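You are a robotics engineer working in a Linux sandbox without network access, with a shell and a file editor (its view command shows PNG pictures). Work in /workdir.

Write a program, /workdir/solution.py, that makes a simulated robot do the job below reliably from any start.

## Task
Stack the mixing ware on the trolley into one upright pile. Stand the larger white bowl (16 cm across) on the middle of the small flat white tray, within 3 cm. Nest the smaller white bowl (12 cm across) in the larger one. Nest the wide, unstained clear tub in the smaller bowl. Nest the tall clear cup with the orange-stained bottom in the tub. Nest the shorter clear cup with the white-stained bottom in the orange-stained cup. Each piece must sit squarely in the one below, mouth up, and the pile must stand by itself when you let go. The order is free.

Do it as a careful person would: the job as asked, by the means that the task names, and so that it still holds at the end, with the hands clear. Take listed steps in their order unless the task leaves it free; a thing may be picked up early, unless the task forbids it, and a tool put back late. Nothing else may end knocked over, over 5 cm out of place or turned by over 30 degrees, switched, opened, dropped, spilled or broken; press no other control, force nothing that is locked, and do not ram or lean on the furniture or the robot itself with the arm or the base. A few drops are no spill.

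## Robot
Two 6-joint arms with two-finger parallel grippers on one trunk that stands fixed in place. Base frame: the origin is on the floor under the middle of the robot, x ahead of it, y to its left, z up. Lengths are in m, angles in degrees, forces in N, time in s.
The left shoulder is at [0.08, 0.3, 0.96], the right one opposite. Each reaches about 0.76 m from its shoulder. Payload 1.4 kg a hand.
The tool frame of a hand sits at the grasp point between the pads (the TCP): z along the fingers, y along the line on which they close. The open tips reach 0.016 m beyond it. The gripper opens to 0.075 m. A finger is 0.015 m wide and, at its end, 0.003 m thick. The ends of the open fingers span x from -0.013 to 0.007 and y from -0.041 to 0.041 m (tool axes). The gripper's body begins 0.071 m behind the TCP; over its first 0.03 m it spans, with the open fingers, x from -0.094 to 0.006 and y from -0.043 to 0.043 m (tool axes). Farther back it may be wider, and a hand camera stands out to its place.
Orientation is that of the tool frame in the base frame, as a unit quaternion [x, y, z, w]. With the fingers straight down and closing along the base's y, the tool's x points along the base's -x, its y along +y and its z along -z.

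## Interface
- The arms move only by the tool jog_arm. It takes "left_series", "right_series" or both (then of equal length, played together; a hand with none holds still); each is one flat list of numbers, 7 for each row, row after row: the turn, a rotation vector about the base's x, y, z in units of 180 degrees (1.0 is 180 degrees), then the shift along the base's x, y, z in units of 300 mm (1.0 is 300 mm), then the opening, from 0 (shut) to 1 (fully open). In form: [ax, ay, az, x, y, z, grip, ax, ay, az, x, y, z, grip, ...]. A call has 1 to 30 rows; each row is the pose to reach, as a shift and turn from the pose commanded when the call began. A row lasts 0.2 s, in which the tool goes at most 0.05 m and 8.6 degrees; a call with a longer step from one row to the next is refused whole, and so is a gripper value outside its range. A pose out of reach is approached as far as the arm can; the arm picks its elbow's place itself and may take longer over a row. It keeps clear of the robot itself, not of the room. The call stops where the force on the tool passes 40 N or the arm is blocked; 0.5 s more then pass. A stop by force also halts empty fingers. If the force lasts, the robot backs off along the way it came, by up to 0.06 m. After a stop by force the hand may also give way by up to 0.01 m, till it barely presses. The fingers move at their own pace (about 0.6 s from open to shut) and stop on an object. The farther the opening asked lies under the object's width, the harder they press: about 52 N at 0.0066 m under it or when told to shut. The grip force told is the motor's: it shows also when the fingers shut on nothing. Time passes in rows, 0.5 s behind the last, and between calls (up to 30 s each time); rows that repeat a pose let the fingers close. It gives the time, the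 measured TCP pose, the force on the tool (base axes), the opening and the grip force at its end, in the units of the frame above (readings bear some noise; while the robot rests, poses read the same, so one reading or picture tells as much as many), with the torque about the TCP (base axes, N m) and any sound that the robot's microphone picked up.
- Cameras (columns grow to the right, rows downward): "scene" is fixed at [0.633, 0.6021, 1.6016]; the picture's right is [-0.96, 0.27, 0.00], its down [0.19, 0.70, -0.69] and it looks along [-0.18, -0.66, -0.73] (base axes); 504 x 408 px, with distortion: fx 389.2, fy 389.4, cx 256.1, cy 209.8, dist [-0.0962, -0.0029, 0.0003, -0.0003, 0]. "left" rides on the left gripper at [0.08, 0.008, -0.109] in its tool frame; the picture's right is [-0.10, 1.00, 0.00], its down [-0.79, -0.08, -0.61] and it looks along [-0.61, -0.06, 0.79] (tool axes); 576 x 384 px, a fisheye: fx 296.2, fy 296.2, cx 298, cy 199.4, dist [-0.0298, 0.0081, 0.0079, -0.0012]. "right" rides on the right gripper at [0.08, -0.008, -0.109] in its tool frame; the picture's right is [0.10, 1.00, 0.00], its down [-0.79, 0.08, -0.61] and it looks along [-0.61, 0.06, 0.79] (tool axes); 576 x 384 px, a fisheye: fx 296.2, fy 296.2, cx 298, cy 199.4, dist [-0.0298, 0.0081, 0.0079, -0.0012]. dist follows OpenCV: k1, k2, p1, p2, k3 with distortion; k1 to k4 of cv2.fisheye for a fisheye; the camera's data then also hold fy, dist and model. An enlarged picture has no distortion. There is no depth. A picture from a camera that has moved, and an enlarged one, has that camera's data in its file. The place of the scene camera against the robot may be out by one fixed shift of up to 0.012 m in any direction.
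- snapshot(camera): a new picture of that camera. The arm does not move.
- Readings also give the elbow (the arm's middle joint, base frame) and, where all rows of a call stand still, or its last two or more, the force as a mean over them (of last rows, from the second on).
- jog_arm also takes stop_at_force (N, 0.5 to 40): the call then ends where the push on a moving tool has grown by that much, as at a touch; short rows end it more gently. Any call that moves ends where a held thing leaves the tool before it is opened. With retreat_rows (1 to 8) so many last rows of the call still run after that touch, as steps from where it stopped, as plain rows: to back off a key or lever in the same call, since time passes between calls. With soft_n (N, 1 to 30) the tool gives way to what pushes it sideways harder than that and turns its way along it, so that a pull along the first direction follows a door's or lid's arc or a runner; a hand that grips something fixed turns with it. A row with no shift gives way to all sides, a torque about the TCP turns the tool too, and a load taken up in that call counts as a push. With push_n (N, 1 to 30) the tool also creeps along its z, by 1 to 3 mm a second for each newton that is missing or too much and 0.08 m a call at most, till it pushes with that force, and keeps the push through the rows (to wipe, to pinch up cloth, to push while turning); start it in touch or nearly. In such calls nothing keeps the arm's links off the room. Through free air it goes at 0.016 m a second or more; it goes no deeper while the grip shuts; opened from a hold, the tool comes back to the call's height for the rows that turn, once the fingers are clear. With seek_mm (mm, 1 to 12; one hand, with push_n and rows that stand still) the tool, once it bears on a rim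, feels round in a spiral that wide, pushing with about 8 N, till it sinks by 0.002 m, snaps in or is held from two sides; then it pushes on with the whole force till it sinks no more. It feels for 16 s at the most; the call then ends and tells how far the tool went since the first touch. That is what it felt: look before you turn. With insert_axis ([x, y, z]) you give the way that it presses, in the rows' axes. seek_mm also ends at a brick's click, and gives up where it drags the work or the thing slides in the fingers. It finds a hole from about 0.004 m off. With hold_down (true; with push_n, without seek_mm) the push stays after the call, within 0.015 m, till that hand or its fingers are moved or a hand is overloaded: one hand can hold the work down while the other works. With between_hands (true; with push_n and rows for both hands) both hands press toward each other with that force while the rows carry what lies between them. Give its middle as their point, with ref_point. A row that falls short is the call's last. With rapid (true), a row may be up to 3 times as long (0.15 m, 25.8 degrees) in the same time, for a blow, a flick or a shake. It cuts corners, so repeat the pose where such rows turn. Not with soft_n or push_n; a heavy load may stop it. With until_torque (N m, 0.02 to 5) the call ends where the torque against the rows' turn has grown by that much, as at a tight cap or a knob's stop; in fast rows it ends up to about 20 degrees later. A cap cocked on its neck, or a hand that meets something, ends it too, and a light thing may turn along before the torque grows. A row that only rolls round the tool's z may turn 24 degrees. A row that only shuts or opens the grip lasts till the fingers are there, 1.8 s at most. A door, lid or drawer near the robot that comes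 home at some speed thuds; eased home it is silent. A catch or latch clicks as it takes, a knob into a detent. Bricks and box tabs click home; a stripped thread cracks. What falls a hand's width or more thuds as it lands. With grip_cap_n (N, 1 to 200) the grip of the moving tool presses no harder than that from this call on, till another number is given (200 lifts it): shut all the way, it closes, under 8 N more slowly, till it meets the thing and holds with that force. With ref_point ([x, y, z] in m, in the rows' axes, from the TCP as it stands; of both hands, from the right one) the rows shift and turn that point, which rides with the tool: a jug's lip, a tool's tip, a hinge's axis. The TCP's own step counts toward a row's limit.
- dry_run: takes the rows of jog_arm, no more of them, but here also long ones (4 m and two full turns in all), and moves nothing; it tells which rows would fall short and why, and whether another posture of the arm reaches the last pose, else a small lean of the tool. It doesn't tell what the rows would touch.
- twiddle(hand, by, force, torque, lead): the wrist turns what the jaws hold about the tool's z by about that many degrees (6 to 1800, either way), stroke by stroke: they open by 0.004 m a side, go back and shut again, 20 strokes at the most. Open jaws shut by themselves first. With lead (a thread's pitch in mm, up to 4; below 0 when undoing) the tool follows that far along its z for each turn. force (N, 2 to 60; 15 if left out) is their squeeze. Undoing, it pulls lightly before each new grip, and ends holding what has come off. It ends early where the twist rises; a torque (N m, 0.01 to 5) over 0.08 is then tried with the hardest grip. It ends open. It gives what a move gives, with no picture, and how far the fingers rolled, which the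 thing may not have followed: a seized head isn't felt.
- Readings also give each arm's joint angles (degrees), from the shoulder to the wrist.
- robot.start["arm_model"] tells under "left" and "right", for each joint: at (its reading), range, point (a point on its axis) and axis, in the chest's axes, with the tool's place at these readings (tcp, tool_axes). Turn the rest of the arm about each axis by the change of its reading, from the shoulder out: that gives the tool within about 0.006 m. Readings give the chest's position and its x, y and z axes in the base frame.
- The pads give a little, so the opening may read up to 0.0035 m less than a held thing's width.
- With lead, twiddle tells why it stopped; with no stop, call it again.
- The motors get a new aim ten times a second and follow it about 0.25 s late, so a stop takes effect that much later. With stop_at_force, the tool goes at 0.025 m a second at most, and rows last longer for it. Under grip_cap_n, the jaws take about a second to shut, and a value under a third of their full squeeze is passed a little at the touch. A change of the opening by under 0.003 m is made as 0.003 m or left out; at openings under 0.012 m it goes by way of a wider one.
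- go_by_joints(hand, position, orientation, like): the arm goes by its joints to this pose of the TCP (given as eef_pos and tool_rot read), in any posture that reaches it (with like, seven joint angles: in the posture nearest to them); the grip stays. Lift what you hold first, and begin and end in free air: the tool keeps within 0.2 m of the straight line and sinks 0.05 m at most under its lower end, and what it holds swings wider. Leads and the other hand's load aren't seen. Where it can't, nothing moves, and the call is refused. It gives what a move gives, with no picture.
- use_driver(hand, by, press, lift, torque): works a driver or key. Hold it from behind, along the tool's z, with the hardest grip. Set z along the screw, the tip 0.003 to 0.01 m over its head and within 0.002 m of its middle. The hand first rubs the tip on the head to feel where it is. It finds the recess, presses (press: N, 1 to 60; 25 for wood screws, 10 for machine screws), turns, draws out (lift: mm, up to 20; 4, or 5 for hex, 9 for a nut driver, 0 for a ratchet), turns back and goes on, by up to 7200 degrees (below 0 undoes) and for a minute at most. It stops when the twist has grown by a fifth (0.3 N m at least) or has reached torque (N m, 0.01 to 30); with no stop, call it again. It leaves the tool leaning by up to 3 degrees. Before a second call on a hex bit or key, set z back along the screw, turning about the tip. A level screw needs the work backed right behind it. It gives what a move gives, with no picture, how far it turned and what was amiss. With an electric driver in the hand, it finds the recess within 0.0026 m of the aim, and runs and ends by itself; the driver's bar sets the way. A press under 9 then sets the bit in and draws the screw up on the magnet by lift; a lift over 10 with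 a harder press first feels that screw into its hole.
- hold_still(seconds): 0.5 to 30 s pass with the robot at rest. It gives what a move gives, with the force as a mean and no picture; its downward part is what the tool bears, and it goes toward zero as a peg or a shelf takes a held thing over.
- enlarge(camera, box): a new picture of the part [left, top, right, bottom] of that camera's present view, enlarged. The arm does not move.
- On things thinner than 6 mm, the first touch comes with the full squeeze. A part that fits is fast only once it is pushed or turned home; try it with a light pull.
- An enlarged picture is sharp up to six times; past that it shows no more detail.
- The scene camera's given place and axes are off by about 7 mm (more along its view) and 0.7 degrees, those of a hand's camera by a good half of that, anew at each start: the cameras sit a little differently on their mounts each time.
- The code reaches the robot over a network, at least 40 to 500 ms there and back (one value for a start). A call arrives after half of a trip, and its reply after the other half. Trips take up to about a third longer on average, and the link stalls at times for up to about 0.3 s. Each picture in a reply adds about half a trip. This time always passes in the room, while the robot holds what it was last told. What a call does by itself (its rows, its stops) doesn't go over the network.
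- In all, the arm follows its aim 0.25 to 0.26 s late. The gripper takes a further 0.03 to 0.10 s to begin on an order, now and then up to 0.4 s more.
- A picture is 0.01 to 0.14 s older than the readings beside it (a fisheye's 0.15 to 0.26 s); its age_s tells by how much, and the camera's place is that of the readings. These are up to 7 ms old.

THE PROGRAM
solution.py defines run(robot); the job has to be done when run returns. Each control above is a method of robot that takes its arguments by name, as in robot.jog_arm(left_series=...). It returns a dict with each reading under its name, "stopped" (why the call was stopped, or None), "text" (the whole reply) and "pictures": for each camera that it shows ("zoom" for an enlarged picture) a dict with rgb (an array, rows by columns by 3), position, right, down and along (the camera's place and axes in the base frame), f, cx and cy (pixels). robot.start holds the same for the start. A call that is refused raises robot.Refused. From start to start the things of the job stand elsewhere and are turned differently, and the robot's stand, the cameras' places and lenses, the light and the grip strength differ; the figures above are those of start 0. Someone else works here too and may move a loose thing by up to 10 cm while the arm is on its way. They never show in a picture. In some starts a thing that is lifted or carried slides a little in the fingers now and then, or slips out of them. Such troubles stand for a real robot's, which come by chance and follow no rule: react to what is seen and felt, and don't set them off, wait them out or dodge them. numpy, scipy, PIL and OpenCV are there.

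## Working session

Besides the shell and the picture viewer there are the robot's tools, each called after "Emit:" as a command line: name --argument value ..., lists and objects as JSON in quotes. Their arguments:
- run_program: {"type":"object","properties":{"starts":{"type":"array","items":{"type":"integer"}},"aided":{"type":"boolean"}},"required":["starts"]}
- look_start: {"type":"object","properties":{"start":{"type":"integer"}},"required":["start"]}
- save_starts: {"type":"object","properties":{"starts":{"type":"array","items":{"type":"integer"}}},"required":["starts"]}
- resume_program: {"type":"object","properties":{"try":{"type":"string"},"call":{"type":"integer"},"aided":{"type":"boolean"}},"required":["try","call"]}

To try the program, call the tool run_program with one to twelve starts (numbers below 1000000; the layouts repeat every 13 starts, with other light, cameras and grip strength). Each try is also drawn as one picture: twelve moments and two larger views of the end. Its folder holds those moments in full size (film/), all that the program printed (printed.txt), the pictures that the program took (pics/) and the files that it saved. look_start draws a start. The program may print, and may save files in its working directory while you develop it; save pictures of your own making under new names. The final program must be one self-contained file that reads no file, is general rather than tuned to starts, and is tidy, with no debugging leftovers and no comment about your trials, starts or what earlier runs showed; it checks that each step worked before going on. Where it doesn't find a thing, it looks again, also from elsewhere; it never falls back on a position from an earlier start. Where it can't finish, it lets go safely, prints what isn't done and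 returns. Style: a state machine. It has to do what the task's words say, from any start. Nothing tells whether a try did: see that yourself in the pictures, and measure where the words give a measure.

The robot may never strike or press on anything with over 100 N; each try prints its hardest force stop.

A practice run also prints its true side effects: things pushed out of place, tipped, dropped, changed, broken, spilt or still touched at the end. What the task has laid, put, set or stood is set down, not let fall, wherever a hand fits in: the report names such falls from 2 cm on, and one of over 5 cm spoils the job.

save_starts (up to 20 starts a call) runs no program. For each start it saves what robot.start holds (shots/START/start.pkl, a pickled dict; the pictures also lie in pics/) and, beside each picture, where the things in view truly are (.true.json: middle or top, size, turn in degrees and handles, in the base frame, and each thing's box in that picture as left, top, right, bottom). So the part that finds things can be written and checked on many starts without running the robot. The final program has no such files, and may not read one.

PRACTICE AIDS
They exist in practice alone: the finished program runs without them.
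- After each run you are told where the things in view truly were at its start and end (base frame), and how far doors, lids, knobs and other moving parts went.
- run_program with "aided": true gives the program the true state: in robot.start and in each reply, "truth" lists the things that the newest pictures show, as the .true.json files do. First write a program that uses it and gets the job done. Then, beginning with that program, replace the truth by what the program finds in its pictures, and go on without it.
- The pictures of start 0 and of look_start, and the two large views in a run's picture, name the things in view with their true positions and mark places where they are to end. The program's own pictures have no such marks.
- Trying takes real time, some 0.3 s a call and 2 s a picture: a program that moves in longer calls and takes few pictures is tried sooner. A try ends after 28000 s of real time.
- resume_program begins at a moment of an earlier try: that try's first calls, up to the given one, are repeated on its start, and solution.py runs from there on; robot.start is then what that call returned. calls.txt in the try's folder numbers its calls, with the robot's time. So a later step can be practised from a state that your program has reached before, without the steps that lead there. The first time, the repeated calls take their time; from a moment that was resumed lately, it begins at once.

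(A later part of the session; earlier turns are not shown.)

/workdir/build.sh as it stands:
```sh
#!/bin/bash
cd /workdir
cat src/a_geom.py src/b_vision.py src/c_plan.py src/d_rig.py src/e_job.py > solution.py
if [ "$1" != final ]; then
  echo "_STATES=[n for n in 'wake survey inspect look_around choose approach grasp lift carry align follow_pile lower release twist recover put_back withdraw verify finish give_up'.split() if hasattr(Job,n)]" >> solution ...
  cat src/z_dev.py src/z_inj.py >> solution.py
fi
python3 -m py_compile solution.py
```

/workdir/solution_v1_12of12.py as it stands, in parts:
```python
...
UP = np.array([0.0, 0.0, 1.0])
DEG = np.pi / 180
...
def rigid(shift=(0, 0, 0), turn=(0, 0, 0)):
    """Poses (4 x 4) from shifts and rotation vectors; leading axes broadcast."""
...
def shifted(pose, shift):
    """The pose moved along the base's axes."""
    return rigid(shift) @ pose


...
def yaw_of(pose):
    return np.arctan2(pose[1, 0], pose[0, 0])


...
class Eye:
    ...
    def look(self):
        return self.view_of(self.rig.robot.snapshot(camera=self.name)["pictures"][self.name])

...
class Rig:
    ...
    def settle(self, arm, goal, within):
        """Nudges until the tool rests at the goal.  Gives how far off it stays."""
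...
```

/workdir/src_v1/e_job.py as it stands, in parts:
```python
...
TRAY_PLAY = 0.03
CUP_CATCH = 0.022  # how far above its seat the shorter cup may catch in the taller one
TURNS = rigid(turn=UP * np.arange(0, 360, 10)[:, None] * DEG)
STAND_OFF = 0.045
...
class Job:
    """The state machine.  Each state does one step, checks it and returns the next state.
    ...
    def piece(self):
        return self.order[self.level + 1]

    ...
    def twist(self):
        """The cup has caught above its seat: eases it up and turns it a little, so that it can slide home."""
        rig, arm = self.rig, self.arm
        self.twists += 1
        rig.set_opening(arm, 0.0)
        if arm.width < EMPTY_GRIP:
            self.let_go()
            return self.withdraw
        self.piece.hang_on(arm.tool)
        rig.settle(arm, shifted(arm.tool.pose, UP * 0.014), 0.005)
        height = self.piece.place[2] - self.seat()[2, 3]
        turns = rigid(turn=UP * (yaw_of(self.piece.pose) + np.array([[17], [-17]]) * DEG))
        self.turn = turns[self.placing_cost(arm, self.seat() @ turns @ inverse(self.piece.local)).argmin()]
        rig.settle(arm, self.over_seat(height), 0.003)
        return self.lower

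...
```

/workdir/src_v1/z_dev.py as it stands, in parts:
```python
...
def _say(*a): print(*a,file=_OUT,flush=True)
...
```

Emit:
run_program --starts '[105,115,114]' --aided true

```text
start 105: the program ran to its end; ended at 188 s after 208 calls; force stops 0; side effects: none; picture: runs/016_start105/film.png
truly, at the start (base frame, m): mixing bowl middle [0.67, 0.038, 0.826], turned 84.0 degrees; mixing tray middle [0.48, 0.0, 0.806], turned 90.0 degrees; weighing dish middle [0.47, 0.2, 0.823], turned 90.0 degrees; clear tub middle [0.47, -0.18, 0.85], turned 90.0 degrees; mixing cup middle [0.629, -0.13, 0.87], turned -31.0 degrees; mixing cup middle [0.685, 0.205, 0.855], turned -35.0 degrees; flat brush middle [0.367, -0.376, 0.805], turned 94.0 degrees; flat brush middle [0.411, 0.336, 0.912], turned -96.0 degrees; round brush middle [0.432, 0.331, 0.906], turned -94.0 degrees; flat brush middle [0.422, 0.338, 0.896], turned -95.0 degrees; paint tube middle [0.498, -0.284, 0.812], turned 173.0 degrees; flat brush middle [0.443, 0.336, 0.898], turned -93.0 degrees; flat brush middle [0.454, 0.335, 0.905], turned -92.0 degrees; paint tube middle [0.5, -0.364, 0.812], turned -171.0 degrees; brush tin middle [0.434, 0.353, 0.862], turned 90.0 degrees; paint tube middle [0.532, -0.442, 0.812], turned -173.0 degrees
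truly, at the end (base frame, m): mixing bowl middle [0.48, 0.001, 0.838], turned 83.0 degrees; mixing tray middle [0.48, 0.0, 0.806], turned 90.0 degrees; weighing dish middle [0.483, -0.002, 0.839], turned 84.0 degrees; clear tub middle [0.484, -0.002, 0.889], turned 130.0 degrees; mixing cup middle [0.486, -0.003, 0.912], turned -21.0 degrees; mixing cup middle [0.486, -0.003, 0.917], turned -57.0 degrees; flat brush middle [0.411, 0.336, 0.912], turned -96.0 degrees; round brush middle [0.432, 0.331, 0.906], turned -94.0 degrees; flat brush middle [0.422, 0.338, 0.896], turned -95.0 degrees; flat brush middle [0.443, 0.336, 0.898], turned -93.0 degrees; flat brush middle [0.454, 0.335, 0.905], turned -92.0 degrees; brush tin middle [0.434, 0.353, 0.862], turned 90.0 degrees; flat brush middle [0.367, -0.376, 0.805], turned 94.0 degrees; paint tube middle [0.498, -0.284, 0.812], turned 173.0 degrees; paint tube middle [0.5, -0.364, 0.812], turned -171.0 degrees; paint tube middle [0.532, -0.442, 0.812], turned -173.0 degrees
Done: the pile stands 0.1 cm from the middle of the tray.

start 115: the program ran to its end; ended at 253 s after 205 calls; force stops 0; side effects: none; picture: runs/016_start115/film.png
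truly, at the start (base frame, m): mixing bowl middle [0.714, 0.017, 0.826], turned 95.0 degrees; mixing tray middle [0.486, 0.008, 0.806], turned 23.0 degrees; weighing dish middle [0.536, 0.194, 0.823], turned -90.0 degrees; clear tub middle [0.52, -0.18, 0.85], turned 90.0 degrees; mixing cup middle [0.66, -0.16, 0.87], turned 90.0 degrees; mixing cup middle [0.725, 0.188, 0.855], turned -110.0 degrees; flat brush middle [0.417, -0.376, 0.805], turned 94.0 degrees; flat brush middle [0.461, 0.336, 0.912], turned -96.0 degrees; paint tube middle [0.548, -0.284, 0.812], turned 173.0 degrees; flat brush middle [0.472, 0.338, 0.896], turned -95.0 degrees; paint tube middle [0.55, -0.364, 0.812], turned -171.0 degrees; round brush middle [0.482, 0.331, 0.906], turned -94.0 degrees; brush tin middle [0.484, 0.353, 0.862], turned 90.0 degrees; flat brush middle [0.493, 0.336, 0.898], turned -93.0 degrees; flat brush middle [0.504, 0.335, 0.905], turned -92.0 degrees; paint tube middle [0.582, -0.442, 0.812], turned -173.0 degrees
truly, at the end (base frame, m): mixing bowl middle [0.487, 0.007, 0.838], turned 114.0 degrees; mixing tray middle [0.486, 0.008, 0.806], turned 23.0 degrees; weighing dish middle [0.488, 0.005, 0.839], turned -98.0 degrees; clear tub middle [0.488, 0.005, 0.889], turned 110.0 degrees; mixing cup middle [0.489, 0.005, 0.912], turned 122.0 degrees; mixing cup middle [0.489, 0.005, 0.917], turned -130.0 degrees; flat brush middle [0.461, 0.336, 0.912], turned -96.0 degrees; flat brush middle [0.472, 0.338, 0.896], turned -95.0 degrees; round brush middle [0.482, 0.331, 0.906], turned -94.0 degrees; flat brush middle [0.493, 0.336, 0.898], turned -93.0 degrees; flat brush middle [0.504, 0.335, 0.905], turned -92.0 degrees; flat brush middle [0.417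, -0.376, 0.805], turned 94.0 degrees; brush tin middle [0.484, 0.353, 0.862], turned 90.0 degrees; paint tube middle [0.548, -0.284, 0.812], turned 173.0 degrees; paint tube middle [0.55, -0.364, 0.812], turned -171.0 degrees
Done: the pile stands 0.2 cm from the middle of the tray.

start 114: the program ran to its end; ended at 198 s after 205 calls; force stops 0; side effects: none; picture: runs/016_start114/film.png
truly, at the start (base frame, m): mixing bowl middle [0.582, -0.003, 0.826], turned -77.0 degrees; mixing tray middle [0.381, 0.009, 0.806], turned -88.0 degrees; weighing dish middle [0.429, 0.19, 0.823], turned -91.0 degrees; clear tub middle [0.42, -0.18, 0.85], turned 90.0 degrees; mixing cup middle [0.56, -0.16, 0.87], turned 90.0 degrees; mixing cup middle [0.584, 0.163, 0.855], turned -88.0 degrees; paint tube middle [0.448, -0.284, 0.812], turned 173.0 degrees; flat brush middle [0.404, 0.335, 0.905], turned -92.0 degrees; paint tube middle [0.45, -0.364, 0.812], turned -171.0 degrees; flat brush middle [0.393, 0.336, 0.898], turned -93.0 degrees; round brush middle [0.382, 0.331, 0.906], turned -94.0 degrees; brush tin middle [0.384, 0.353, 0.862], turned 90.0 degrees; flat brush middle [0.372, 0.338, 0.896], turned -95.0 degrees; flat brush middle [0.317, -0.376, 0.805], turned 94.0 degrees; flat brush middle [0.361, 0.336, 0.912], turned -96.0 degrees; paint tube middle [0.482, -0.442, 0.812], turned -173.0 degrees
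truly, at the end (base frame, m): mixing bowl middle [0.38, 0.009, 0.838], turned -77.0 degrees; mixing tray middle [0.381, 0.009, 0.806], turned -88.0 degrees; weighing dish middle [0.382, 0.01, 0.839], turned -97.0 degrees; clear tub middle [0.381, 0.009, 0.889], turned 109.0 degrees; mixing cup middle [0.382, 0.012, 0.912], turned 130.0 degrees; mixing cup middle [0.382, 0.012, 0.917], turned -50.0 degrees; flat brush middle [0.361, 0.336, 0.912], turned -96.0 degrees; round brush middle [0.382, 0.331, 0.906], turned -94.0 degrees; flat brush middle [0.372, 0.338, 0.896], turned -95.0 degrees; flat brush middle [0.404, 0.335, 0.905], turned -92.0 degrees; flat brush middle [0.393, 0.336, 0.898], turned -93.0 degrees; brush tin middle [0.384, 0.353, 0.862], turned 90.0 degrees; flat brush middle [0.317, -0.376, 0.805], turned 94.0 degrees; paint tube middle [0.448, -0.284, 0.812], turned 173.0 degrees; paint tube middle [0.45, -0.364, 0.812], turned -171.0 degrees; paint tube middle [0.482, -0.442, 0.812], turned -173.0 degrees
Done: the pile stands 0.1 cm from the middle of the tray.
```

```bash
cd /workdir && cat > t_rel.py <<'E'
import sys,glob,pickle,re,numpy as np
np.set_printoptions(precision=0,suppress=True,linewidth=200)
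# for each natural run and piece: true pose before/after release and after withdraw, relative to the base; force/lag at release
def nm(o):
    n={'mixing bowl':'bowl','weighing dish':'dish','clear tub':'tub'}.get(o['name'])
    if o['name']=='mixing cup': n='tall' if max(o['size'])>0.125 else 'short'
    if o['name']=='mixing tray' and o['size'][0]<0.25: n='tray'
    return n
order=['tray','bowl','dish','tub','tall','short']; Z=dict(bowl=838,dish=839,tub=889,tall=912,short=917)
lv=int(sys.argv[2])
for d in sorted(sum([glob.glob('runs/'+p) for p in sys.argv[1].split(',')],[])):
    try: log,_=pickle.load(open(d+'/log.pkl','rb'))
    except Exception: continue
    t=open(d+'/dev.txt').read().split('\n'); n=0; rel=[]
    for l in t:
        m=re.match(r'\s+#(\d+)',l)
        if m: n=max(n,int(m.group(1)))
        if l.startswith('== release level %d'%lv): rel.append(n+1)
    if not rel: continue
    k=rel[0]; p,b=order[lv+1],order[lv]
    def st(i):
        T={}
        for e in log[:i+1]:
            for o in e[2].get('truth') or []:
                if nm(o): T[nm(o)]=o
        c=np.array(T[p]['centre'])*1e3; cb=np.array(T[b]['centre'])*1e3
        return '%3d %3d %3d t%d/%d'%(c[0]-cb[0],c[1]-cb[1],c[2]-Z[p],T[p]['tilt'],T[b]['tilt'])
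    arm='left' if 'left_series' in log[k][1] else 'right'
    j=max(i for i in range(k) if log[i][0]=='jog_arm'); e=max(i for i in range(k) if log[i][0]!='jog_arm')
    P=lambda i:np.array(log[i][2][arm+'_eef_pos'])*1e3
    print(d[5:],arm[0],'| look',st(e),'| nset',k-1-e,'| before',st(k-1),'| open',st(k),'| out',st(k+1),'| home',st(k+4),'| dTCP open',P(k)-P(j),'F',np.array(log[j][2][arm+'_contact_force']))
E
python3 t_rel.py '008*,012*,013*,016*' 3
```

```text
008_start12 r | look   0   0  11 t1/1 | nset 2 | before   0   2   1 t1/1 | open   0   2   1 t1/1 | out   0   2   1 t1/1 | home   0   2   1 t1/1 | dTCP open [-0.  0.  0.] F [2. 4. 1.]
008_start23 r | look   3   0  13 t1/2 | nset 2 | before   1   0   1 t0/0 | open   1   0   1 t0/0 | out   1   0   1 t0/0 | home   1   0   1 t0/0 | dTCP open [ 0.  0. -0.] F [-1. -0. -0.]
008_start26 r | look  -1   1  14 t0/1 | nset 1 | before   0   0   1 t0/1 | open   0   0   1 t1/1 | out   0   0   1 t1/1 | home   0   0   1 t1/1 | dTCP open [-0.  0.  0.] F [2. 4. 2.]
008_start27 r | look  -1   1  13 t0/0 | nset 5 | before   1   2   0 t1/1 | open   1   2   0 t1/1 | out   1   2   0 t1/1 | home   1   2   0 t1/1 | dTCP open [-1. -2. -1.] F [-4. -2. -2.]
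008_start28 r | look   0   0  13 t1/1 | nset 3 | before   2   0   1 t0/0 | open   2   0   0 t0/0 | out   2   0   0 t0/0 | home   2   0   0 t0/0 | dTCP open [ 0. -0.  0.] F [1. 2. 2.]
008_start29 r | look   0   1  12 t0/0 | nset 1 | before   0   1   0 t0/0 | open   0   1   0 t0/0 | out   0   1   0 t0/0 | home   0   1   0 t0/0 | dTCP open [ 0. -1. -1.] F [3. 5. 2.]
008_start30 r | look   1  -1  13 t0/0 | nset 3 | before   1   1   1 t1/0 | open   1   2   1 t0/0 | out   1   2   1 t0/0 | home   1   2   1 t0/0 | dTCP open [-0.  0.  0.] F [-2. -3.  0.]
008_start31 r | look   0  -3  12 t0/1 | nset 2 | before   2   0   0 t1/0 | open   2   0   0 t0/0 | out   2   0   0 t0/0 | home   2   0   0 t0/0 | dTCP open [-0. -0. -1.] F [0. 2. 2.]
012_start39 r | look   0   0  16 t1/1 | nset 3 | before   1   0   1 t1/0 | open   2   0   0 t0/0 | out   2   0   0 t0/0 | home   2   0   0 t0/0 | dTCP open [ 0. -0.  0.] F [-4. -3. -1.]
012_start40 r | look   1   0  10 t0/3 | nset 4 | before   2  -1   1 t0/1 | open   0  -1   1 t1/1 | out   0  -1   1 t1/1 | home   0  -1   1 t1/1 | dTCP open [0. 0. 0.] F [-2. -2. -1.]
012_start41 r | look   3   0  12 t1/1 | nset 1 | before   2   0   0 t1/1 | open   2   0   0 t1/1 | out   2   0   0 t1/1 | home   2   0   0 t1/1 | dTCP open [-0.  0.  0.] F [2. 4. 3.]
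012_start43 r | look   0   0  10 t0/2 | nset 4 | before   0   1   1 t0/0 | open  -1   1   1 t0/0 | out  -1   1   1 t0/0 | home  -1   1   1 t0/0 | dTCP open [ 0. -0.  0.] F [-2. -3. -2.]
012_start44 r | look   1  -1  14 t1/1 | nset 1 | before   1  -1   1 t1/1 | open   1  -1   0 t1/1 | out   1  -1   0 t1/1 | home   1  -1   0 t1/1 | dTCP open [-0.  0. -0.] F [3. 3. 3.]
012_start45 r | look   2   1  13 t0/1 | nset 4 | before   2   0   1 t1/1 | open   2   0   1 t1/1 | out   2   0   1 t1/1 | home   2   0   1 t1/1 | dTCP open [0. 0. 0.] F [-3. -3. -0.]
012_start47 r | look   0  -1  14 t1/1 | nset 2 | before   2   2   1 t1/1 | open   2   3   0 t1/1 | out   2   3   0 t1/1 | home   2   3   0 t1/1 | dTCP open [ 0.  0. -1.] F [-1.  2.  2.]
012_start48 r | look  -1  -2  13 t1/1 | nset 4 | before   3  -1   0 t0/0 | open   3  -1   0 t0/0 | out   3  -1   0 t0/0 | home   3  -1   0 t0/0 | dTCP open [-0. -0. -0.] F [-4. -4. -0.]
013_start46 r | look  -2  -1  10 t1/0 | nset 2 | before   1   1   1 t0/0 | open   1   1   0 t0/0 | out   1   1   0 t0/0 | home   1   1   0 t0/0 | dTCP open [-0.  0.  0.] F [2. 3. 0.]
013_start49 r | look  -1   1  10 t0/0 | nset 1 | before   0   2   1 t1/1 | open   1   2   1 t1/1 | out   1   2   1 t1/1 | home   1   2   1 t1/1 | dTCP open [0. 0. 0.] F [ 1.  2. -0.]
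013_start50 r | look  -1   1  11 t1/1 | nset 4 | before   2   1   1 t1/1 | open   2   2   0 t1/1 | out   2   2   0 t1/1 | home   2   2   0 t1/1 | dTCP open [ 0.  0. -0.] F [1. 2. 1.]
013_start51 l | look   1   0  17 t1/0 | nset 1 | before   1   0   0 t1/1 | open   1   0   0 t1/1 | out   1   0   0 t1/1 | home   1   0   0 t1/1 | dTCP open [ 0.  1. -1.] F [-0.  1.  3.]
013_start55 r | look   2   1  15 t1/1 | nset 3 | before   1   1   0 t1/1 | open   1   1   0 t1/1 | out   1   1   0 t1/1 | home   1   1   0 t1/1 | dTCP open [-0.  0. -1.] F [-4. -3. -1.]
013_start56 l | look   2   1  13 t0/0 | nset 2 | before   4   0   1 t1/1 | open   4   1   0 t1/1 | out   4   1   0 t1/1 | home   4   1   0 t1/1 | dTCP open [ 0. -0.  0.] F [0. 2. 0.]
016_start105 r | look  -3   2  11 t0/1 | nset 4 | before   1  -2   1 t0/0 | open   2  -1   1 t0/0 | out   2  -1   1 t0/0 | home   2  -1   1 t0/0 | dTCP open [ 1. -0.  0.] F [-7. -6. -3.]
016_start114 r | look  -3   0  10 t0/0 | nset 2 | before   1   2   0 t1/1 | open   1   3   0 t1/1 | out   1   3   0 t1/1 | home   1   3   0 t1/1 | dTCP open [ 0. -0.  0.] F [-2. -2. -1.]
016_start115 r | look   0   1  11 t0/1 | nset 3 | before   1   0   1 t1/1 | open   1   1   0 t1/1 | out   1   1   0 t1/1 | home   1   1   0 t1/1 | dTCP open [ 0. -0.  0.] F [1. 0. 1.]
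```

```bash
cd /workdir && cat > probe.py <<'E'
def run(robot):
    s = robot.start
    print({k: s[k] for k in s if k.startswith("right") and ("pos" in k or "force" in k or "width" in k)})
    r = robot.snapshot(camera="scene")
    for o in r.get("truth") or []:
        if o["name"] in ("weighing dish", "clear tub", "mixing cup"):
            print(o["name"], o["centre"], "tilt", o["tilt"])
E
cp probe.py solution.py
```

```text
(no output)
```

Emit:
resume_program --try "runs/014_start105" --call 161 --aided true

```text
start 105: the program ran to its end; ended at 146 s after 1 calls; force stops 0; side effects: taboret cup is still touched; picture: runs/017_start105/film.png
truly, at the start (base frame, m): mixing bowl middle [0.67, 0.038, 0.826], turned 84.0 degrees; mixing tray middle [0.48, 0.0, 0.806], turned 90.0 degrees; weighing dish middle [0.47, 0.2, 0.823], turned 90.0 degrees; clear tub middle [0.47, -0.18, 0.85], turned 90.0 degrees; mixing cup middle [0.629, -0.13, 0.87], turned -31.0 degrees; mixing cup middle [0.685, 0.205, 0.855], turned -35.0 degrees; flat brush middle [0.367, -0.376, 0.805], turned 94.0 degrees; flat brush middle [0.411, 0.336, 0.912], turned -96.0 degrees; round brush middle [0.432, 0.331, 0.906], turned -94.0 degrees; flat brush middle [0.422, 0.338, 0.896], turned -95.0 degrees; paint tube middle [0.498, -0.284, 0.812], turned 173.0 degrees; flat brush middle [0.443, 0.336, 0.898], turned -93.0 degrees; flat brush middle [0.454, 0.335, 0.905], turned -92.0 degrees; paint tube middle [0.5, -0.364, 0.812], turned -171.0 degrees; brush tin middle [0.434, 0.353, 0.862], turned 90.0 degrees; paint tube middle [0.532, -0.442, 0.812], turned -173.0 degrees
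truly, at the end (base frame, m): mixing bowl middle [0.479, -0.002, 0.838], turned 84.0 degrees; mixing tray middle [0.48, 0.0, 0.806], turned 90.0 degrees; weighing dish middle [0.478, -0.003, 0.839], turned 84.0 degrees; clear tub middle [0.478, -0.002, 0.889], turned 129.0 degrees; mixing cup middle [0.478, -0.003, 0.913], turned -20.0 degrees; mixing cup middle [0.685, 0.205, 0.855], turned -35.0 degrees; flat brush middle [0.411, 0.336, 0.912], turned -96.0 degrees; round brush middle [0.432, 0.331, 0.906], turned -94.0 degrees; flat brush middle [0.422, 0.338, 0.896], turned -95.0 degrees; flat brush middle [0.443, 0.336, 0.898], turned -93.0 degrees; flat brush middle [0.454, 0.335, 0.905], turned -92.0 degrees; brush tin middle [0.434, 0.353, 0.862], turned 90.0 degrees; paint tube middle [0.498, -0.284, 0.812], turned 173.0 degrees; paint rag middle [0.768, -0.114, 0.805], its own corners [[0.776, -0.209, 0.832], [0.699, -0.128, 0.801], [0.744, -0.002, 0.801], [0.876, -0.091, 0.801]], 92% lying open; grey taboret middle [0.593, -0.093, 0.442], turned 95.0 degrees; paint tube middle [0.5, -0.364, 0.812], turned -171.0 degrees
{'right_eef_pos': [0.4588, 0.0375, 0.9843], 'right_contact_force': [-2.5, -2.7, -0.9], 'right_grip_width': 0.006, 'right_gripper_force': 53.7}
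weighing dish [0.478, -0.003, 0.839] tilt 0
clear tub [0.478, -0.002, 0.889] tilt 0
mixing cup [0.478, -0.003, 0.913] tilt 0
mixing cup [0.685, 0.205, 0.855] tilt 0
```

Emit:
resume_program --try "runs/014_start105" --call 156 --aided true

```text
start 105: the program ran to its end; ended at 141 s after 1 calls; force stops 0; side effects: taboret cup is still touched; picture: runs/018_start105/film.png
truly, at the start (base frame, m): mixing bowl middle [0.67, 0.038, 0.826], turned 84.0 degrees; mixing tray middle [0.48, 0.0, 0.806], turned 90.0 degrees; weighing dish middle [0.47, 0.2, 0.823], turned 90.0 degrees; clear tub middle [0.47, -0.18, 0.85], turned 90.0 degrees; mixing cup middle [0.629, -0.13, 0.87], turned -31.0 degrees; mixing cup middle [0.685, 0.205, 0.855], turned -35.0 degrees; flat brush middle [0.367, -0.376, 0.805], turned 94.0 degrees; flat brush middle [0.411, 0.336, 0.912], turned -96.0 degrees; round brush middle [0.432, 0.331, 0.906], turned -94.0 degrees; flat brush middle [0.422, 0.338, 0.896], turned -95.0 degrees; paint tube middle [0.498, -0.284, 0.812], turned 173.0 degrees; flat brush middle [0.443, 0.336, 0.898], turned -93.0 degrees; flat brush middle [0.454, 0.335, 0.905], turned -92.0 degrees; paint tube middle [0.5, -0.364, 0.812], turned -171.0 degrees; brush tin middle [0.434, 0.353, 0.862], turned 90.0 degrees; paint tube middle [0.532, -0.442, 0.812], turned -173.0 degrees
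truly, at the end (base frame, m): mixing bowl middle [0.479, -0.002, 0.838], turned 84.0 degrees; mixing tray middle [0.48, 0.0, 0.806], turned 90.0 degrees; weighing dish middle [0.478, -0.003, 0.839], turned 84.0 degrees; clear tub middle [0.478, -0.002, 0.889], turned 129.0 degrees; mixing cup middle [0.479, -0.002, 0.923], turned -20.0 degrees; mixing cup middle [0.685, 0.205, 0.855], turned -35.0 degrees; flat brush middle [0.411, 0.336, 0.912], turned -96.0 degrees; round brush middle [0.432, 0.331, 0.906], turned -94.0 degrees; flat brush middle [0.422, 0.338, 0.896], turned -95.0 degrees; flat brush middle [0.443, 0.336, 0.898], turned -93.0 degrees; flat brush middle [0.454, 0.335, 0.905], turned -92.0 degrees; brush tin middle [0.434, 0.353, 0.862], turned 90.0 degrees; paint tube middle [0.498, -0.284, 0.812], turned 173.0 degrees; paint rag middle [0.768, -0.114, 0.805], its own corners [[0.776, -0.209, 0.832], [0.699, -0.128, 0.801], [0.744, -0.002, 0.801], [0.876, -0.091, 0.801]], 92% lying open; grey taboret middle [0.593, -0.093, 0.442], turned 95.0 degrees; paint tube middle [0.5, -0.364, 0.812], turned -171.0 degrees
{'right_eef_pos': [0.4579, 0.0394, 0.9954], 'right_contact_force': [3.3, 3.3, 1.0], 'right_grip_width': 0.006, 'right_gripper_force': 53.9}
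weighing dish [0.478, -0.003, 0.839] tilt 0
clear tub [0.478, -0.002, 0.889] tilt 0
mixing cup [0.479, -0.002, 0.923] tilt 1
mixing cup [0.685, 0.205, 0.855] tilt 0
```

```bash
cd /workdir && sed -n 183,227p runs/014_start105/calls.txt | awk '{printf "%s:%s(%s) ",$1,substr($4,1,4),$2}'; echo; for s in 115 114 110 107 113; do echo $s; tail -50 runs/014_start$s/calls.txt | awk '{printf "%s:%s ",$1,substr($4,1,1)}'; echo; done; python3 t_rel.py '008*,012*,013*,016*' 4 | cut -c1-150
```

```text
183:jog_(174.1) 184:snap(174.1) 185:enla(174.3) 186:enla(174.5) 187:jog_(176.0) 188:jog_(177.0) 189:jog_(178.0) 190:jog_(179.0) 191:jog_(179.9) 192:snap(180.0) 193:enla(180.3) 194:enla(180.4) 195:jog_(182.4) 196:snap(182.5) 197:enla(182.9) 198:enla(183.1) 199:jog_(184.8) 200:snap(184.9) 201:enla(185.2) 202:enla(185.4) 203:jog_(186.8) 204:jog_(187.8) 205:jog_(188.8) 206:jog_(189.8) 207:jog_(190.7) 208:jog_(191.9) 209:enla(192.0) 210:jog_(193.4) 211:jog_(194.6) 212:jog_(196.0) 213:jog_(197.0) 214:snap(197.0) 215:enla(197.4) 216:enla(197.5) 217:jog_(199.0) 218:jog_(200.0) 219:jog_(200.9) 220:jog_(202.1) 221:enla(202.2) 222:jog_(204.2) 223:jog_(207.2) 224:snap(207.3) 225:enla(207.8) 226:enla(208.0) 227:enla(208.2) 
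115
173:j 174:j 175:j 176:s 177:j 178:j 179:j 180:j 181:j 182:j 183:j 184:s 185:e 186:j 187:s 188:e 189:e 190:j 191:s 192:e 193:e 194:j 195:s 196:e 197:e 198:j 199:s 200:e 201:e 202:j 203:j 204:j 205:e 206:j 207:j 208:j 209:j 210:s 211:e 212:e 213:j 214:j 215:j 216:e 217:j 218:j 219:s 220:e 221:e 222:e 
114
163:j 164:j 165:j 166:s 167:j 168:j 169:j 170:j 171:j 172:j 173:j 174:s 175:e 176:j 177:s 178:e 179:e 180:j 181:j 182:s 183:e 184:e 185:j 186:s 187:e 188:e 189:j 190:s 191:e 192:e 193:j 194:j 195:j 196:e 197:j 198:j 199:j 200:s 201:e 202:e 203:j 204:j 205:j 206:e 207:j 208:j 209:s 210:e 211:e 212:e 
110
159:j 160:j 161:j 162:j 163:j 164:s 165:e 166:e 167:e 168:j 169:s 170:j 171:j 172:j 173:j 174:s 175:j 176:j 177:j 178:j 179:j 180:s 181:e 182:j 183:s 184:e 185:e 186:j 187:s 188:e 189:e 190:j 191:s 192:e 193:e 194:j 195:s 196:e 197:e 198:j 199:j 200:j 201:j 202:e 203:j 204:j 205:s 206:e 207:e 208:e 
107
172:j 173:s 174:j 175:j 176:j 177:j 178:s 179:j 180:j 181:j 182:j 183:j 184:j 185:s 186:e 187:j 188:s 189:e 190:e 191:j 192:s 193:e 194:e 195:j 196:s 197:e 198:e 199:j 200:s 201:e 202:e 203:j 204:j 205:e 206:j 207:j 208:j 209:j 210:s 211:e 212:e 213:j 214:j 215:e 216:j 217:j 218:s 219:e 220:e 221:e 
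113
174:s 175:e 176:e 177:e 178:j 179:s 180:j 181:j 182:s 183:j 184:j 185:s 186:e 187:j 188:s 189:e 190:e 191:j 192:j 193:s 194:e 195:e 196:j 197:s 198:e 199:e 200:j 201:s 202:e 203:e 204:j 205:j 206:j 207:e 208:j 209:j 210:j 211:j 212:s 213:e 214:e 215:j 216:j 217:e 218:j 219:j 220:s 221:e 222:e 223:e 
008_start12 l | look  -2   0  37 t0/1 | nset 2 | before   0   0  26 t1/1 | open   0   0   0 t1/1 | out   0   0   0 t1/1 | home   0   0   0 t1/1 | dTCP
008_start23 l | look   2   1  39 t0/0 | nset 2 | before   0   1  27 t0/0 | open   0   0   0 t0/0 | out   0   0   0 t0/0 | home   0   0   0 t0/0 | dTCP
008_start26 l | look  -1  -1  38 t0/1 | nset 3 | before  -1   0  26 t0/1 | open   0   0   0 t1/1 | out   0   0   0 t1/1 | home   0   0   0 t1/1 | dTCP
008_start27 l | look   0   1  40 t0/1 | nset 4 | before   0   1  28 t1/1 | open   0   0   0 t1/1 | out   0   0   0 t1/1 | home   0   0   0 t1/1 | dTCP
008_start28 l | look   0   1  37 t0/0 | nset 3 | before  -1   1  25 t0/0 | open   0   0   0 t0/0 | out   0   0   0 t0/0 | home   0   0   0 t0/0 | dTCP
008_start29 l | look  -1   0  37 t0/0 | nset 2 | before  -1   0  27 t0/0 | open   0   0   0 t0/0 | out   0   0   0 t0/0 | home   0   0   0 t0/0 | dTCP
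008_start30 l | look  -2   1  38 t0/0 | nset 5 | before   1   0  28 t1/1 | open   0   0   0 t1/1 | out   0   0   0 t1/1 | home   0   0   0 t1/1 | dTCP
008_start31 l | look   2   2  39 t1/0 | nset 2 | before   0   0  27 t0/0 | open   0   0   0 t0/0 | out   0   0   0 t0/0 | home   0   0   0 t0/0 | dTCP
012_start39 l | look  -1   2  39 t0/0 | nset 2 | before   0  -1  26 t1/0 | open   0   0   0 t0/0 | out   0   0   0 t0/0 | home   0   0   0 t0/0 | dTCP
012_start40 l | look   1   0  40 t1/1 | nset 5 | before   0   1  24 t0/1 | open   0   0   0 t1/1 | out   0   0   0 t1/1 | home   0   0   0 t1/1 | dTCP
012_start41 l | look   0  -1  37 t0/1 | nset 1 | before   0   0  26 t0/1 | open   0   0   0 t1/1 | out   0   0   0 t1/1 | home   0   0   0 t1/1 | dTCP
012_start43 l | look  -1  -1  36 t1/0 | nset 4 | before   0  -1  26 t0/0 | open   0   0   0 t0/0 | out   0   0   0 t0/0 | home   0   0   0 t0/0 | dTCP
012_start44 l | look   2   1  42 t0/1 | nset 2 | before   1   1  31 t0/1 | open   0   0   0 t1/1 | out   0   0   0 t1/1 | home   0   0   0 t1/1 | dTCP
012_start45 l | look  -1   0  41 t1/1 | nset 2 | before   0   0  24 t0/1 | open   0   0   0 t1/1 | out   0   0   0 t1/1 | home   0   0   0 t1/1 | dTCP
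012_start47 l | look   1   2  37 t0/1 | nset 1 | before   1   1  26 t0/1 | open   0   0   0 t1/1 | out   0   0   0 t1/1 | home   0   0   0 t1/1 | dTCP
012_start48 l | look  -2   0  37 t1/0 | nset 3 | before   0  -1  28 t1/0 | open   0   0   0 t0/0 | out   0   0   0 t0/0 | home   0   0   0 t0/0 | dTCP
013_start46 l | look   1   0  42 t1/0 | nset 1 | before  -1   1  27 t0/0 | open  -1   1  21 t1/0 | out  -1   1  21 t1/0 | home   0  -2  35 t2/0 | dTCP
013_start49 l | look  -1   0  39 t0/1 | nset 1 | before   0   0  29 t0/0 | open   0   0  21 t1/1 | out   0   0  21 t1/1 | home   1   2  36 t1/1 | dTCP
013_start50 l | look   0   0  38 t1/1 | nset 3 | before  -1   0  27 t0/1 | open   0   0   0 t0/1 | out   0   0   0 t0/1 | home   0   0   0 t0/1 | dTCP
013_start51 l | look   0   1  38 t0/1 | nset 2 | before   0  -1  26 t1/1 | open   0   0   0 t1/1 | out   0   0   0 t1/1 | home   0   0   0 t1/1 | dTCP
013_start55 l | look  -2  -1  35 t0/1 | nset 1 | before  -1   0  25 t1/1 | open   0   0   0 t1/1 | out   0   0   0 t1/1 | home   0   0   0 t1/1 | dTCP
016_start105 l | look  -1  -1  39 t0/0 | nset 2 | before   0   1  27 t1/0 | open   0   0   0 t0/0 | out   0   0   0 t0/0 | home   0   0   0 t0/0 | dTC
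016_start114 l | look   0   1  39 t0/1 | nset 1 | before   1   1  27 t0/0 | open   0   0   0 t1/1 | out   0   0   0 t1/1 | home   0   0   0 t1/1 | dTC
016_start115 l | look  -2  -1  39 t0/1 | nset 5 | before   1   1  28 t1/0 | open   0   0   0 t1/1 | out   0   0   0 t1/1 | home   0   0   0 t1/1 | dTC
```

```bash
cd /workdir && cat > t_tw.py <<'E'
import sys,glob,pickle,re,numpy as np
np.set_printoptions(precision=1,suppress=True,linewidth=200)
def nm(o):
    n={'mixing bowl':'bowl','weighing dish':'dish','clear tub':'tub'}.get(o['name'])
    if o['name']=='mixing cup': n='tall' if max(o['size'])>0.125 else 'short'
    return n
for d in sorted(sum([glob.glob('runs/'+p) for p in sys.argv[1].split(',')],[])):
    log,_=pickle.load(open(d+'/log.pkl','rb'))
    t=open(d+'/dev.txt').read().split('\n'); n=0; st={}; first=None
    for l in t:
        m=re.match(r'\s+#(\d+)',l)
        if m: n=max(n,int(m.group(1)))
        if l.startswith('=='): st[n+1]=l.split()[1]
        if l.startswith('== twist') and first is None: first=n+1
    if first is None: continue
    print(d); T={}
    for i,(k,kw,r) in enumerate(log):
        for o in r.get('truth') or []:
            if nm(o): T[nm(o)]=o
        if i>=first-3 and k=='jog_arm':
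            arm='left' if 'left_series' in kw else 'right'; s=np.array(kw[arm+'_series'][-7:])
            f=lambda p:'%s %s t%d y%d'%(p[:2],(np.array(T[p]['centre'])*1e3).round().astype(int),T[p]['tilt'],T[p]['turn'] if 'turn' in T[p] else T[p].get('yaw',0))
            print(i,st.get(i,'')[:6].ljust(6),'cmd',(s[3:6]*300).round(),(s[:3]*180).round(),'w%.1f'%(r[arm+'_grip_width']*1e3),'tcp',(np.array(r[arm+'_eef_pos'])*1e3).round(),'|',f('short'),f('tall'),f('tub'))
E
python3 - <<'E'
import pickle
log,_=pickle.load(open('/workdir/runs/013_start46/log.pkl','rb'))
print(log[-1][2]['truth'][0])
E
python3 t_tw.py '013*'
```

```text
{'name': 'mixing bowl', 'centre': [0.493, 0.014, 0.838], 'size': [0.16, 0.152, 0.051], 'yaw': -84.0, 'tilt': 0, 'foot_top_z': [0.812, 0.863]}
runs/013_start46
204        cmd [ -0.  -0. -14.] [ 0.  0. -0.] w4.7 tcp [ 474.  -15. 1002.] | sh [495  17 944] t0 y-112 ta [496  16 912] t0 y120 tu [495  15 889] t0 y120
205 releas cmd [0. 0. 0.] [0. 0. 0.] w27.7 tcp [ 474.  -15. 1002.] | sh [495  17 938] t1 y-112 ta [496  16 912] t0 y120 tu [495  15 889] t0 y120
207 twist  cmd [0. 0. 0.] [0. 0. 0.] w3.9 tcp [ 475.  -15. 1002.] | sh [497  19 939] t2 y-112 ta [497  19 913] t1 y120 tu [495  15 889] t0 y120
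208        cmd [ 0.  0. 14.] [-0. -0. -0.] w3.9 tcp [ 474.  -14. 1012.] | sh [496  21 949] t2 y-112 ta [496  20 913] t0 y120 tu [495  15 889] t0 y120
209        cmd [-8.  7.  0.] [ -0.  -0. -17.] w3.9 tcp [ 467.   -9. 1015.] | sh [497  18 952] t2 y-128 ta [497  20 913] t0 y120 tu [495  15 889] t0 y120
210        cmd [-0.  1. -3.] [-0.  0. -1.] w3.9 tcp [ 467.   -8. 1014.] | sh [497  18 951] t2 y-129 ta [496  20 913] t0 y121 tu [495  15 889] t0 y120
214        cmd [-1. -1. -8.] [-1.  1. -0.] w3.9 tcp [ 466.   -7. 1006.] | sh [496  18 942] t1 y-130 ta [496  20 913] t0 y121 tu [495  15 889] t0 y120
215        cmd [ 0. -2.  1.] [-0.  0.  0.] w3.9 tcp [ 466.   -8. 1006.] | sh [495  17 941] t0 y-129 ta [496  20 913] t0 y121 tu [495  15 889] t0 y120
216 releas cmd [0. 0. 0.] [0. 0. 0.] w27.9 tcp [ 466.   -8. 1006.] | sh [497  21 917] t0 y-130 ta [497  21 913] t0 y122 tu [495  15 889] t0 y120
218 withdr cmd [-4. -3. 50.] [0. 0. 0.] w27.9 tcp [ 465.  -11. 1054.] | sh [497  21 917] t0 y-130 ta [497  21 913] t0 y122 tu [495  15 889] t0 y120
219        cmd [-204.  311.   53.] [ 9. 18. 20.] w27.9 tcp [ 257.  294. 1113.] | sh [497  21 917] t0 y-130 ta [497  21 913] t0 y122 tu [495  15 889] t0 y120
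runs/013_start49
203        cmd [  1.   0. -12.] [ 0.  0. -0.] w2.0 tcp [ 341.    1. 1009.] | sh [383   8 946] t0 y-79 ta [383   8 912] t0 y121 tu [382   6 889] t1 y89
204 releas cmd [0. 0. 0.] [0. 0. 0.] w28.1 tcp [ 341.    1. 1009.] | sh [383   8 938] t1 y-79 ta [383   8 912] t1 y120 tu [382   6 889] t1 y89
206 twist  cmd [0. 0. 0.] [0. 0. 0.] w2.0 tcp [ 342.    1. 1008.] | sh [385   9 938] t1 y-79 ta [386   9 912] t1 y127 tu [382   6 889] t1 y89
207        cmd [ 0.  0. 14.] [ 0. -0. -0.] w2.0 tcp [ 342.    2. 1018.] | sh [385  10 948] t1 y-79 ta [384  10 913] t1 y127 tu [382   6 889] t1 y89
208        cmd [  2. -12.  -0.] [-0.  0. 17.] w2.0 tcp [ 343.   -6. 1024.] | sh [385  17 953] t1 y-62 ta [384  15 913] t1 y128 tu [382   6 889] t1 y89
209        cmd [ 2. -4. -6.] [0. 0. 0.] w2.0 tcp [ 344.  -10. 1020.] | sh [386  13 950] t1 y-62 ta [385  14 913] t1 y128 tu [382   6 889] t1 y89
213        cmd [-4. -3. -7.] [-1.  0. -0.] w2.0 tcp [ 344.  -16. 1017.] | sh [387   6 946] t1 y-62 ta [387   9 913] t1 y128 tu [382   6 889] t1 y89
214        cmd [-4.  3. -4.] [-0.  1. -1.] w2.0 tcp [ 340.  -15. 1008.] | sh [381   6 937] t1 y-62 ta [383   6 913] t1 y123 tu [381   6 889] t1 y89
215        cmd [1. 2. 5.] [-0. -0.  0.] w2.0 tcp [ 340.  -14. 1008.] | sh [381   7 937] t1 y-62 ta [383   6 912] t1 y123 tu [381   6 889] t1 y89
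216        cmd [0. 1. 5.] [-0. -0. -0.] w2.0 tcp [ 339.  -12. 1014.] | sh [380   7 942] t0 y-63 ta [382   7 913] t1 y122 tu [381   6 889] t1 y89
217        cmd [ 2. -1. -1.] [ 0. -0.  0.] w2.0 tcp [ 340.  -12. 1015.] | sh [381   8 944] t0 y-63 ta [382   7 912] t1 y122 tu [381   6 889] t1 y89
218 releas cmd [0. 0. 0.] [0. 0. 0.] w28.1 tcp [ 340.  -12. 1016.] | sh [382   6 917] t1 y-57 ta [382   6 912] t1 y123 tu [381   6 889] t1 y89
220 withdr cmd [-5. -1. 50.] [ 0. -0. -0.] w28.1 tcp [ 337.  -12. 1068.] | sh [382   6 917] t1 y-57 ta [382   6 912] t1 y123 tu [381   6 889] t1 y89
221        cmd [-88. 305.  50.] [-1.  8. 33.] w28.1 tcp [ 249.  293. 1117.] | sh [382   6 917] t1 y-57 ta [382   6 912] t1 y123 tu [381   6 889] t1 y89
```

```bash
cd /workdir && python3 - <<'E'
s=open('src/e_job.py').read()
a="""        rig.settle(arm, shifted(arm.tool.pose, UP * 0.014), 0.005)
"""
b="""        rig.settle(arm, shifted(arm.tool.pose, UP * TWIST_LIFT), 0.012)
"""
assert a in s; s=s.replace(a,b)
a="TURNS = rigid("
s=s.replace(a,"TWIST_LIFT = 0.065  # how far it is then drawn out, so that it turns clear of that cup\n"+a,1)
s=s.replace("CUP_CATCH = 0.022  #","CUP_CATCH = 0.022   #")
s=s.replace("eases it up and turns it a little","draws it up and turns it a little")
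open('src/e_job.py','w').write(s)
E
cat > src/z_inj.py <<'E'

_align=Job.align
def _align2(self):
    if self.level==4 and not getattr(self,'_forced',0):
        self._forced=1
        self.rig.scene.look()
        fin=_TRUTH['short']['yaw']+np.degrees(yaw_of(self.turn)-yaw_of(self.piece.pose))
        d=(18.5-(fin-_TRUTH['tall']['yaw'])+18)%36-18
        self.turn=rigid(turn=UP*d*DEG)@self.turn
        _say('   forced turn',d)
    return _align(self)
Job.align=_align2
E
./build.sh
```

```text
(no output)
```

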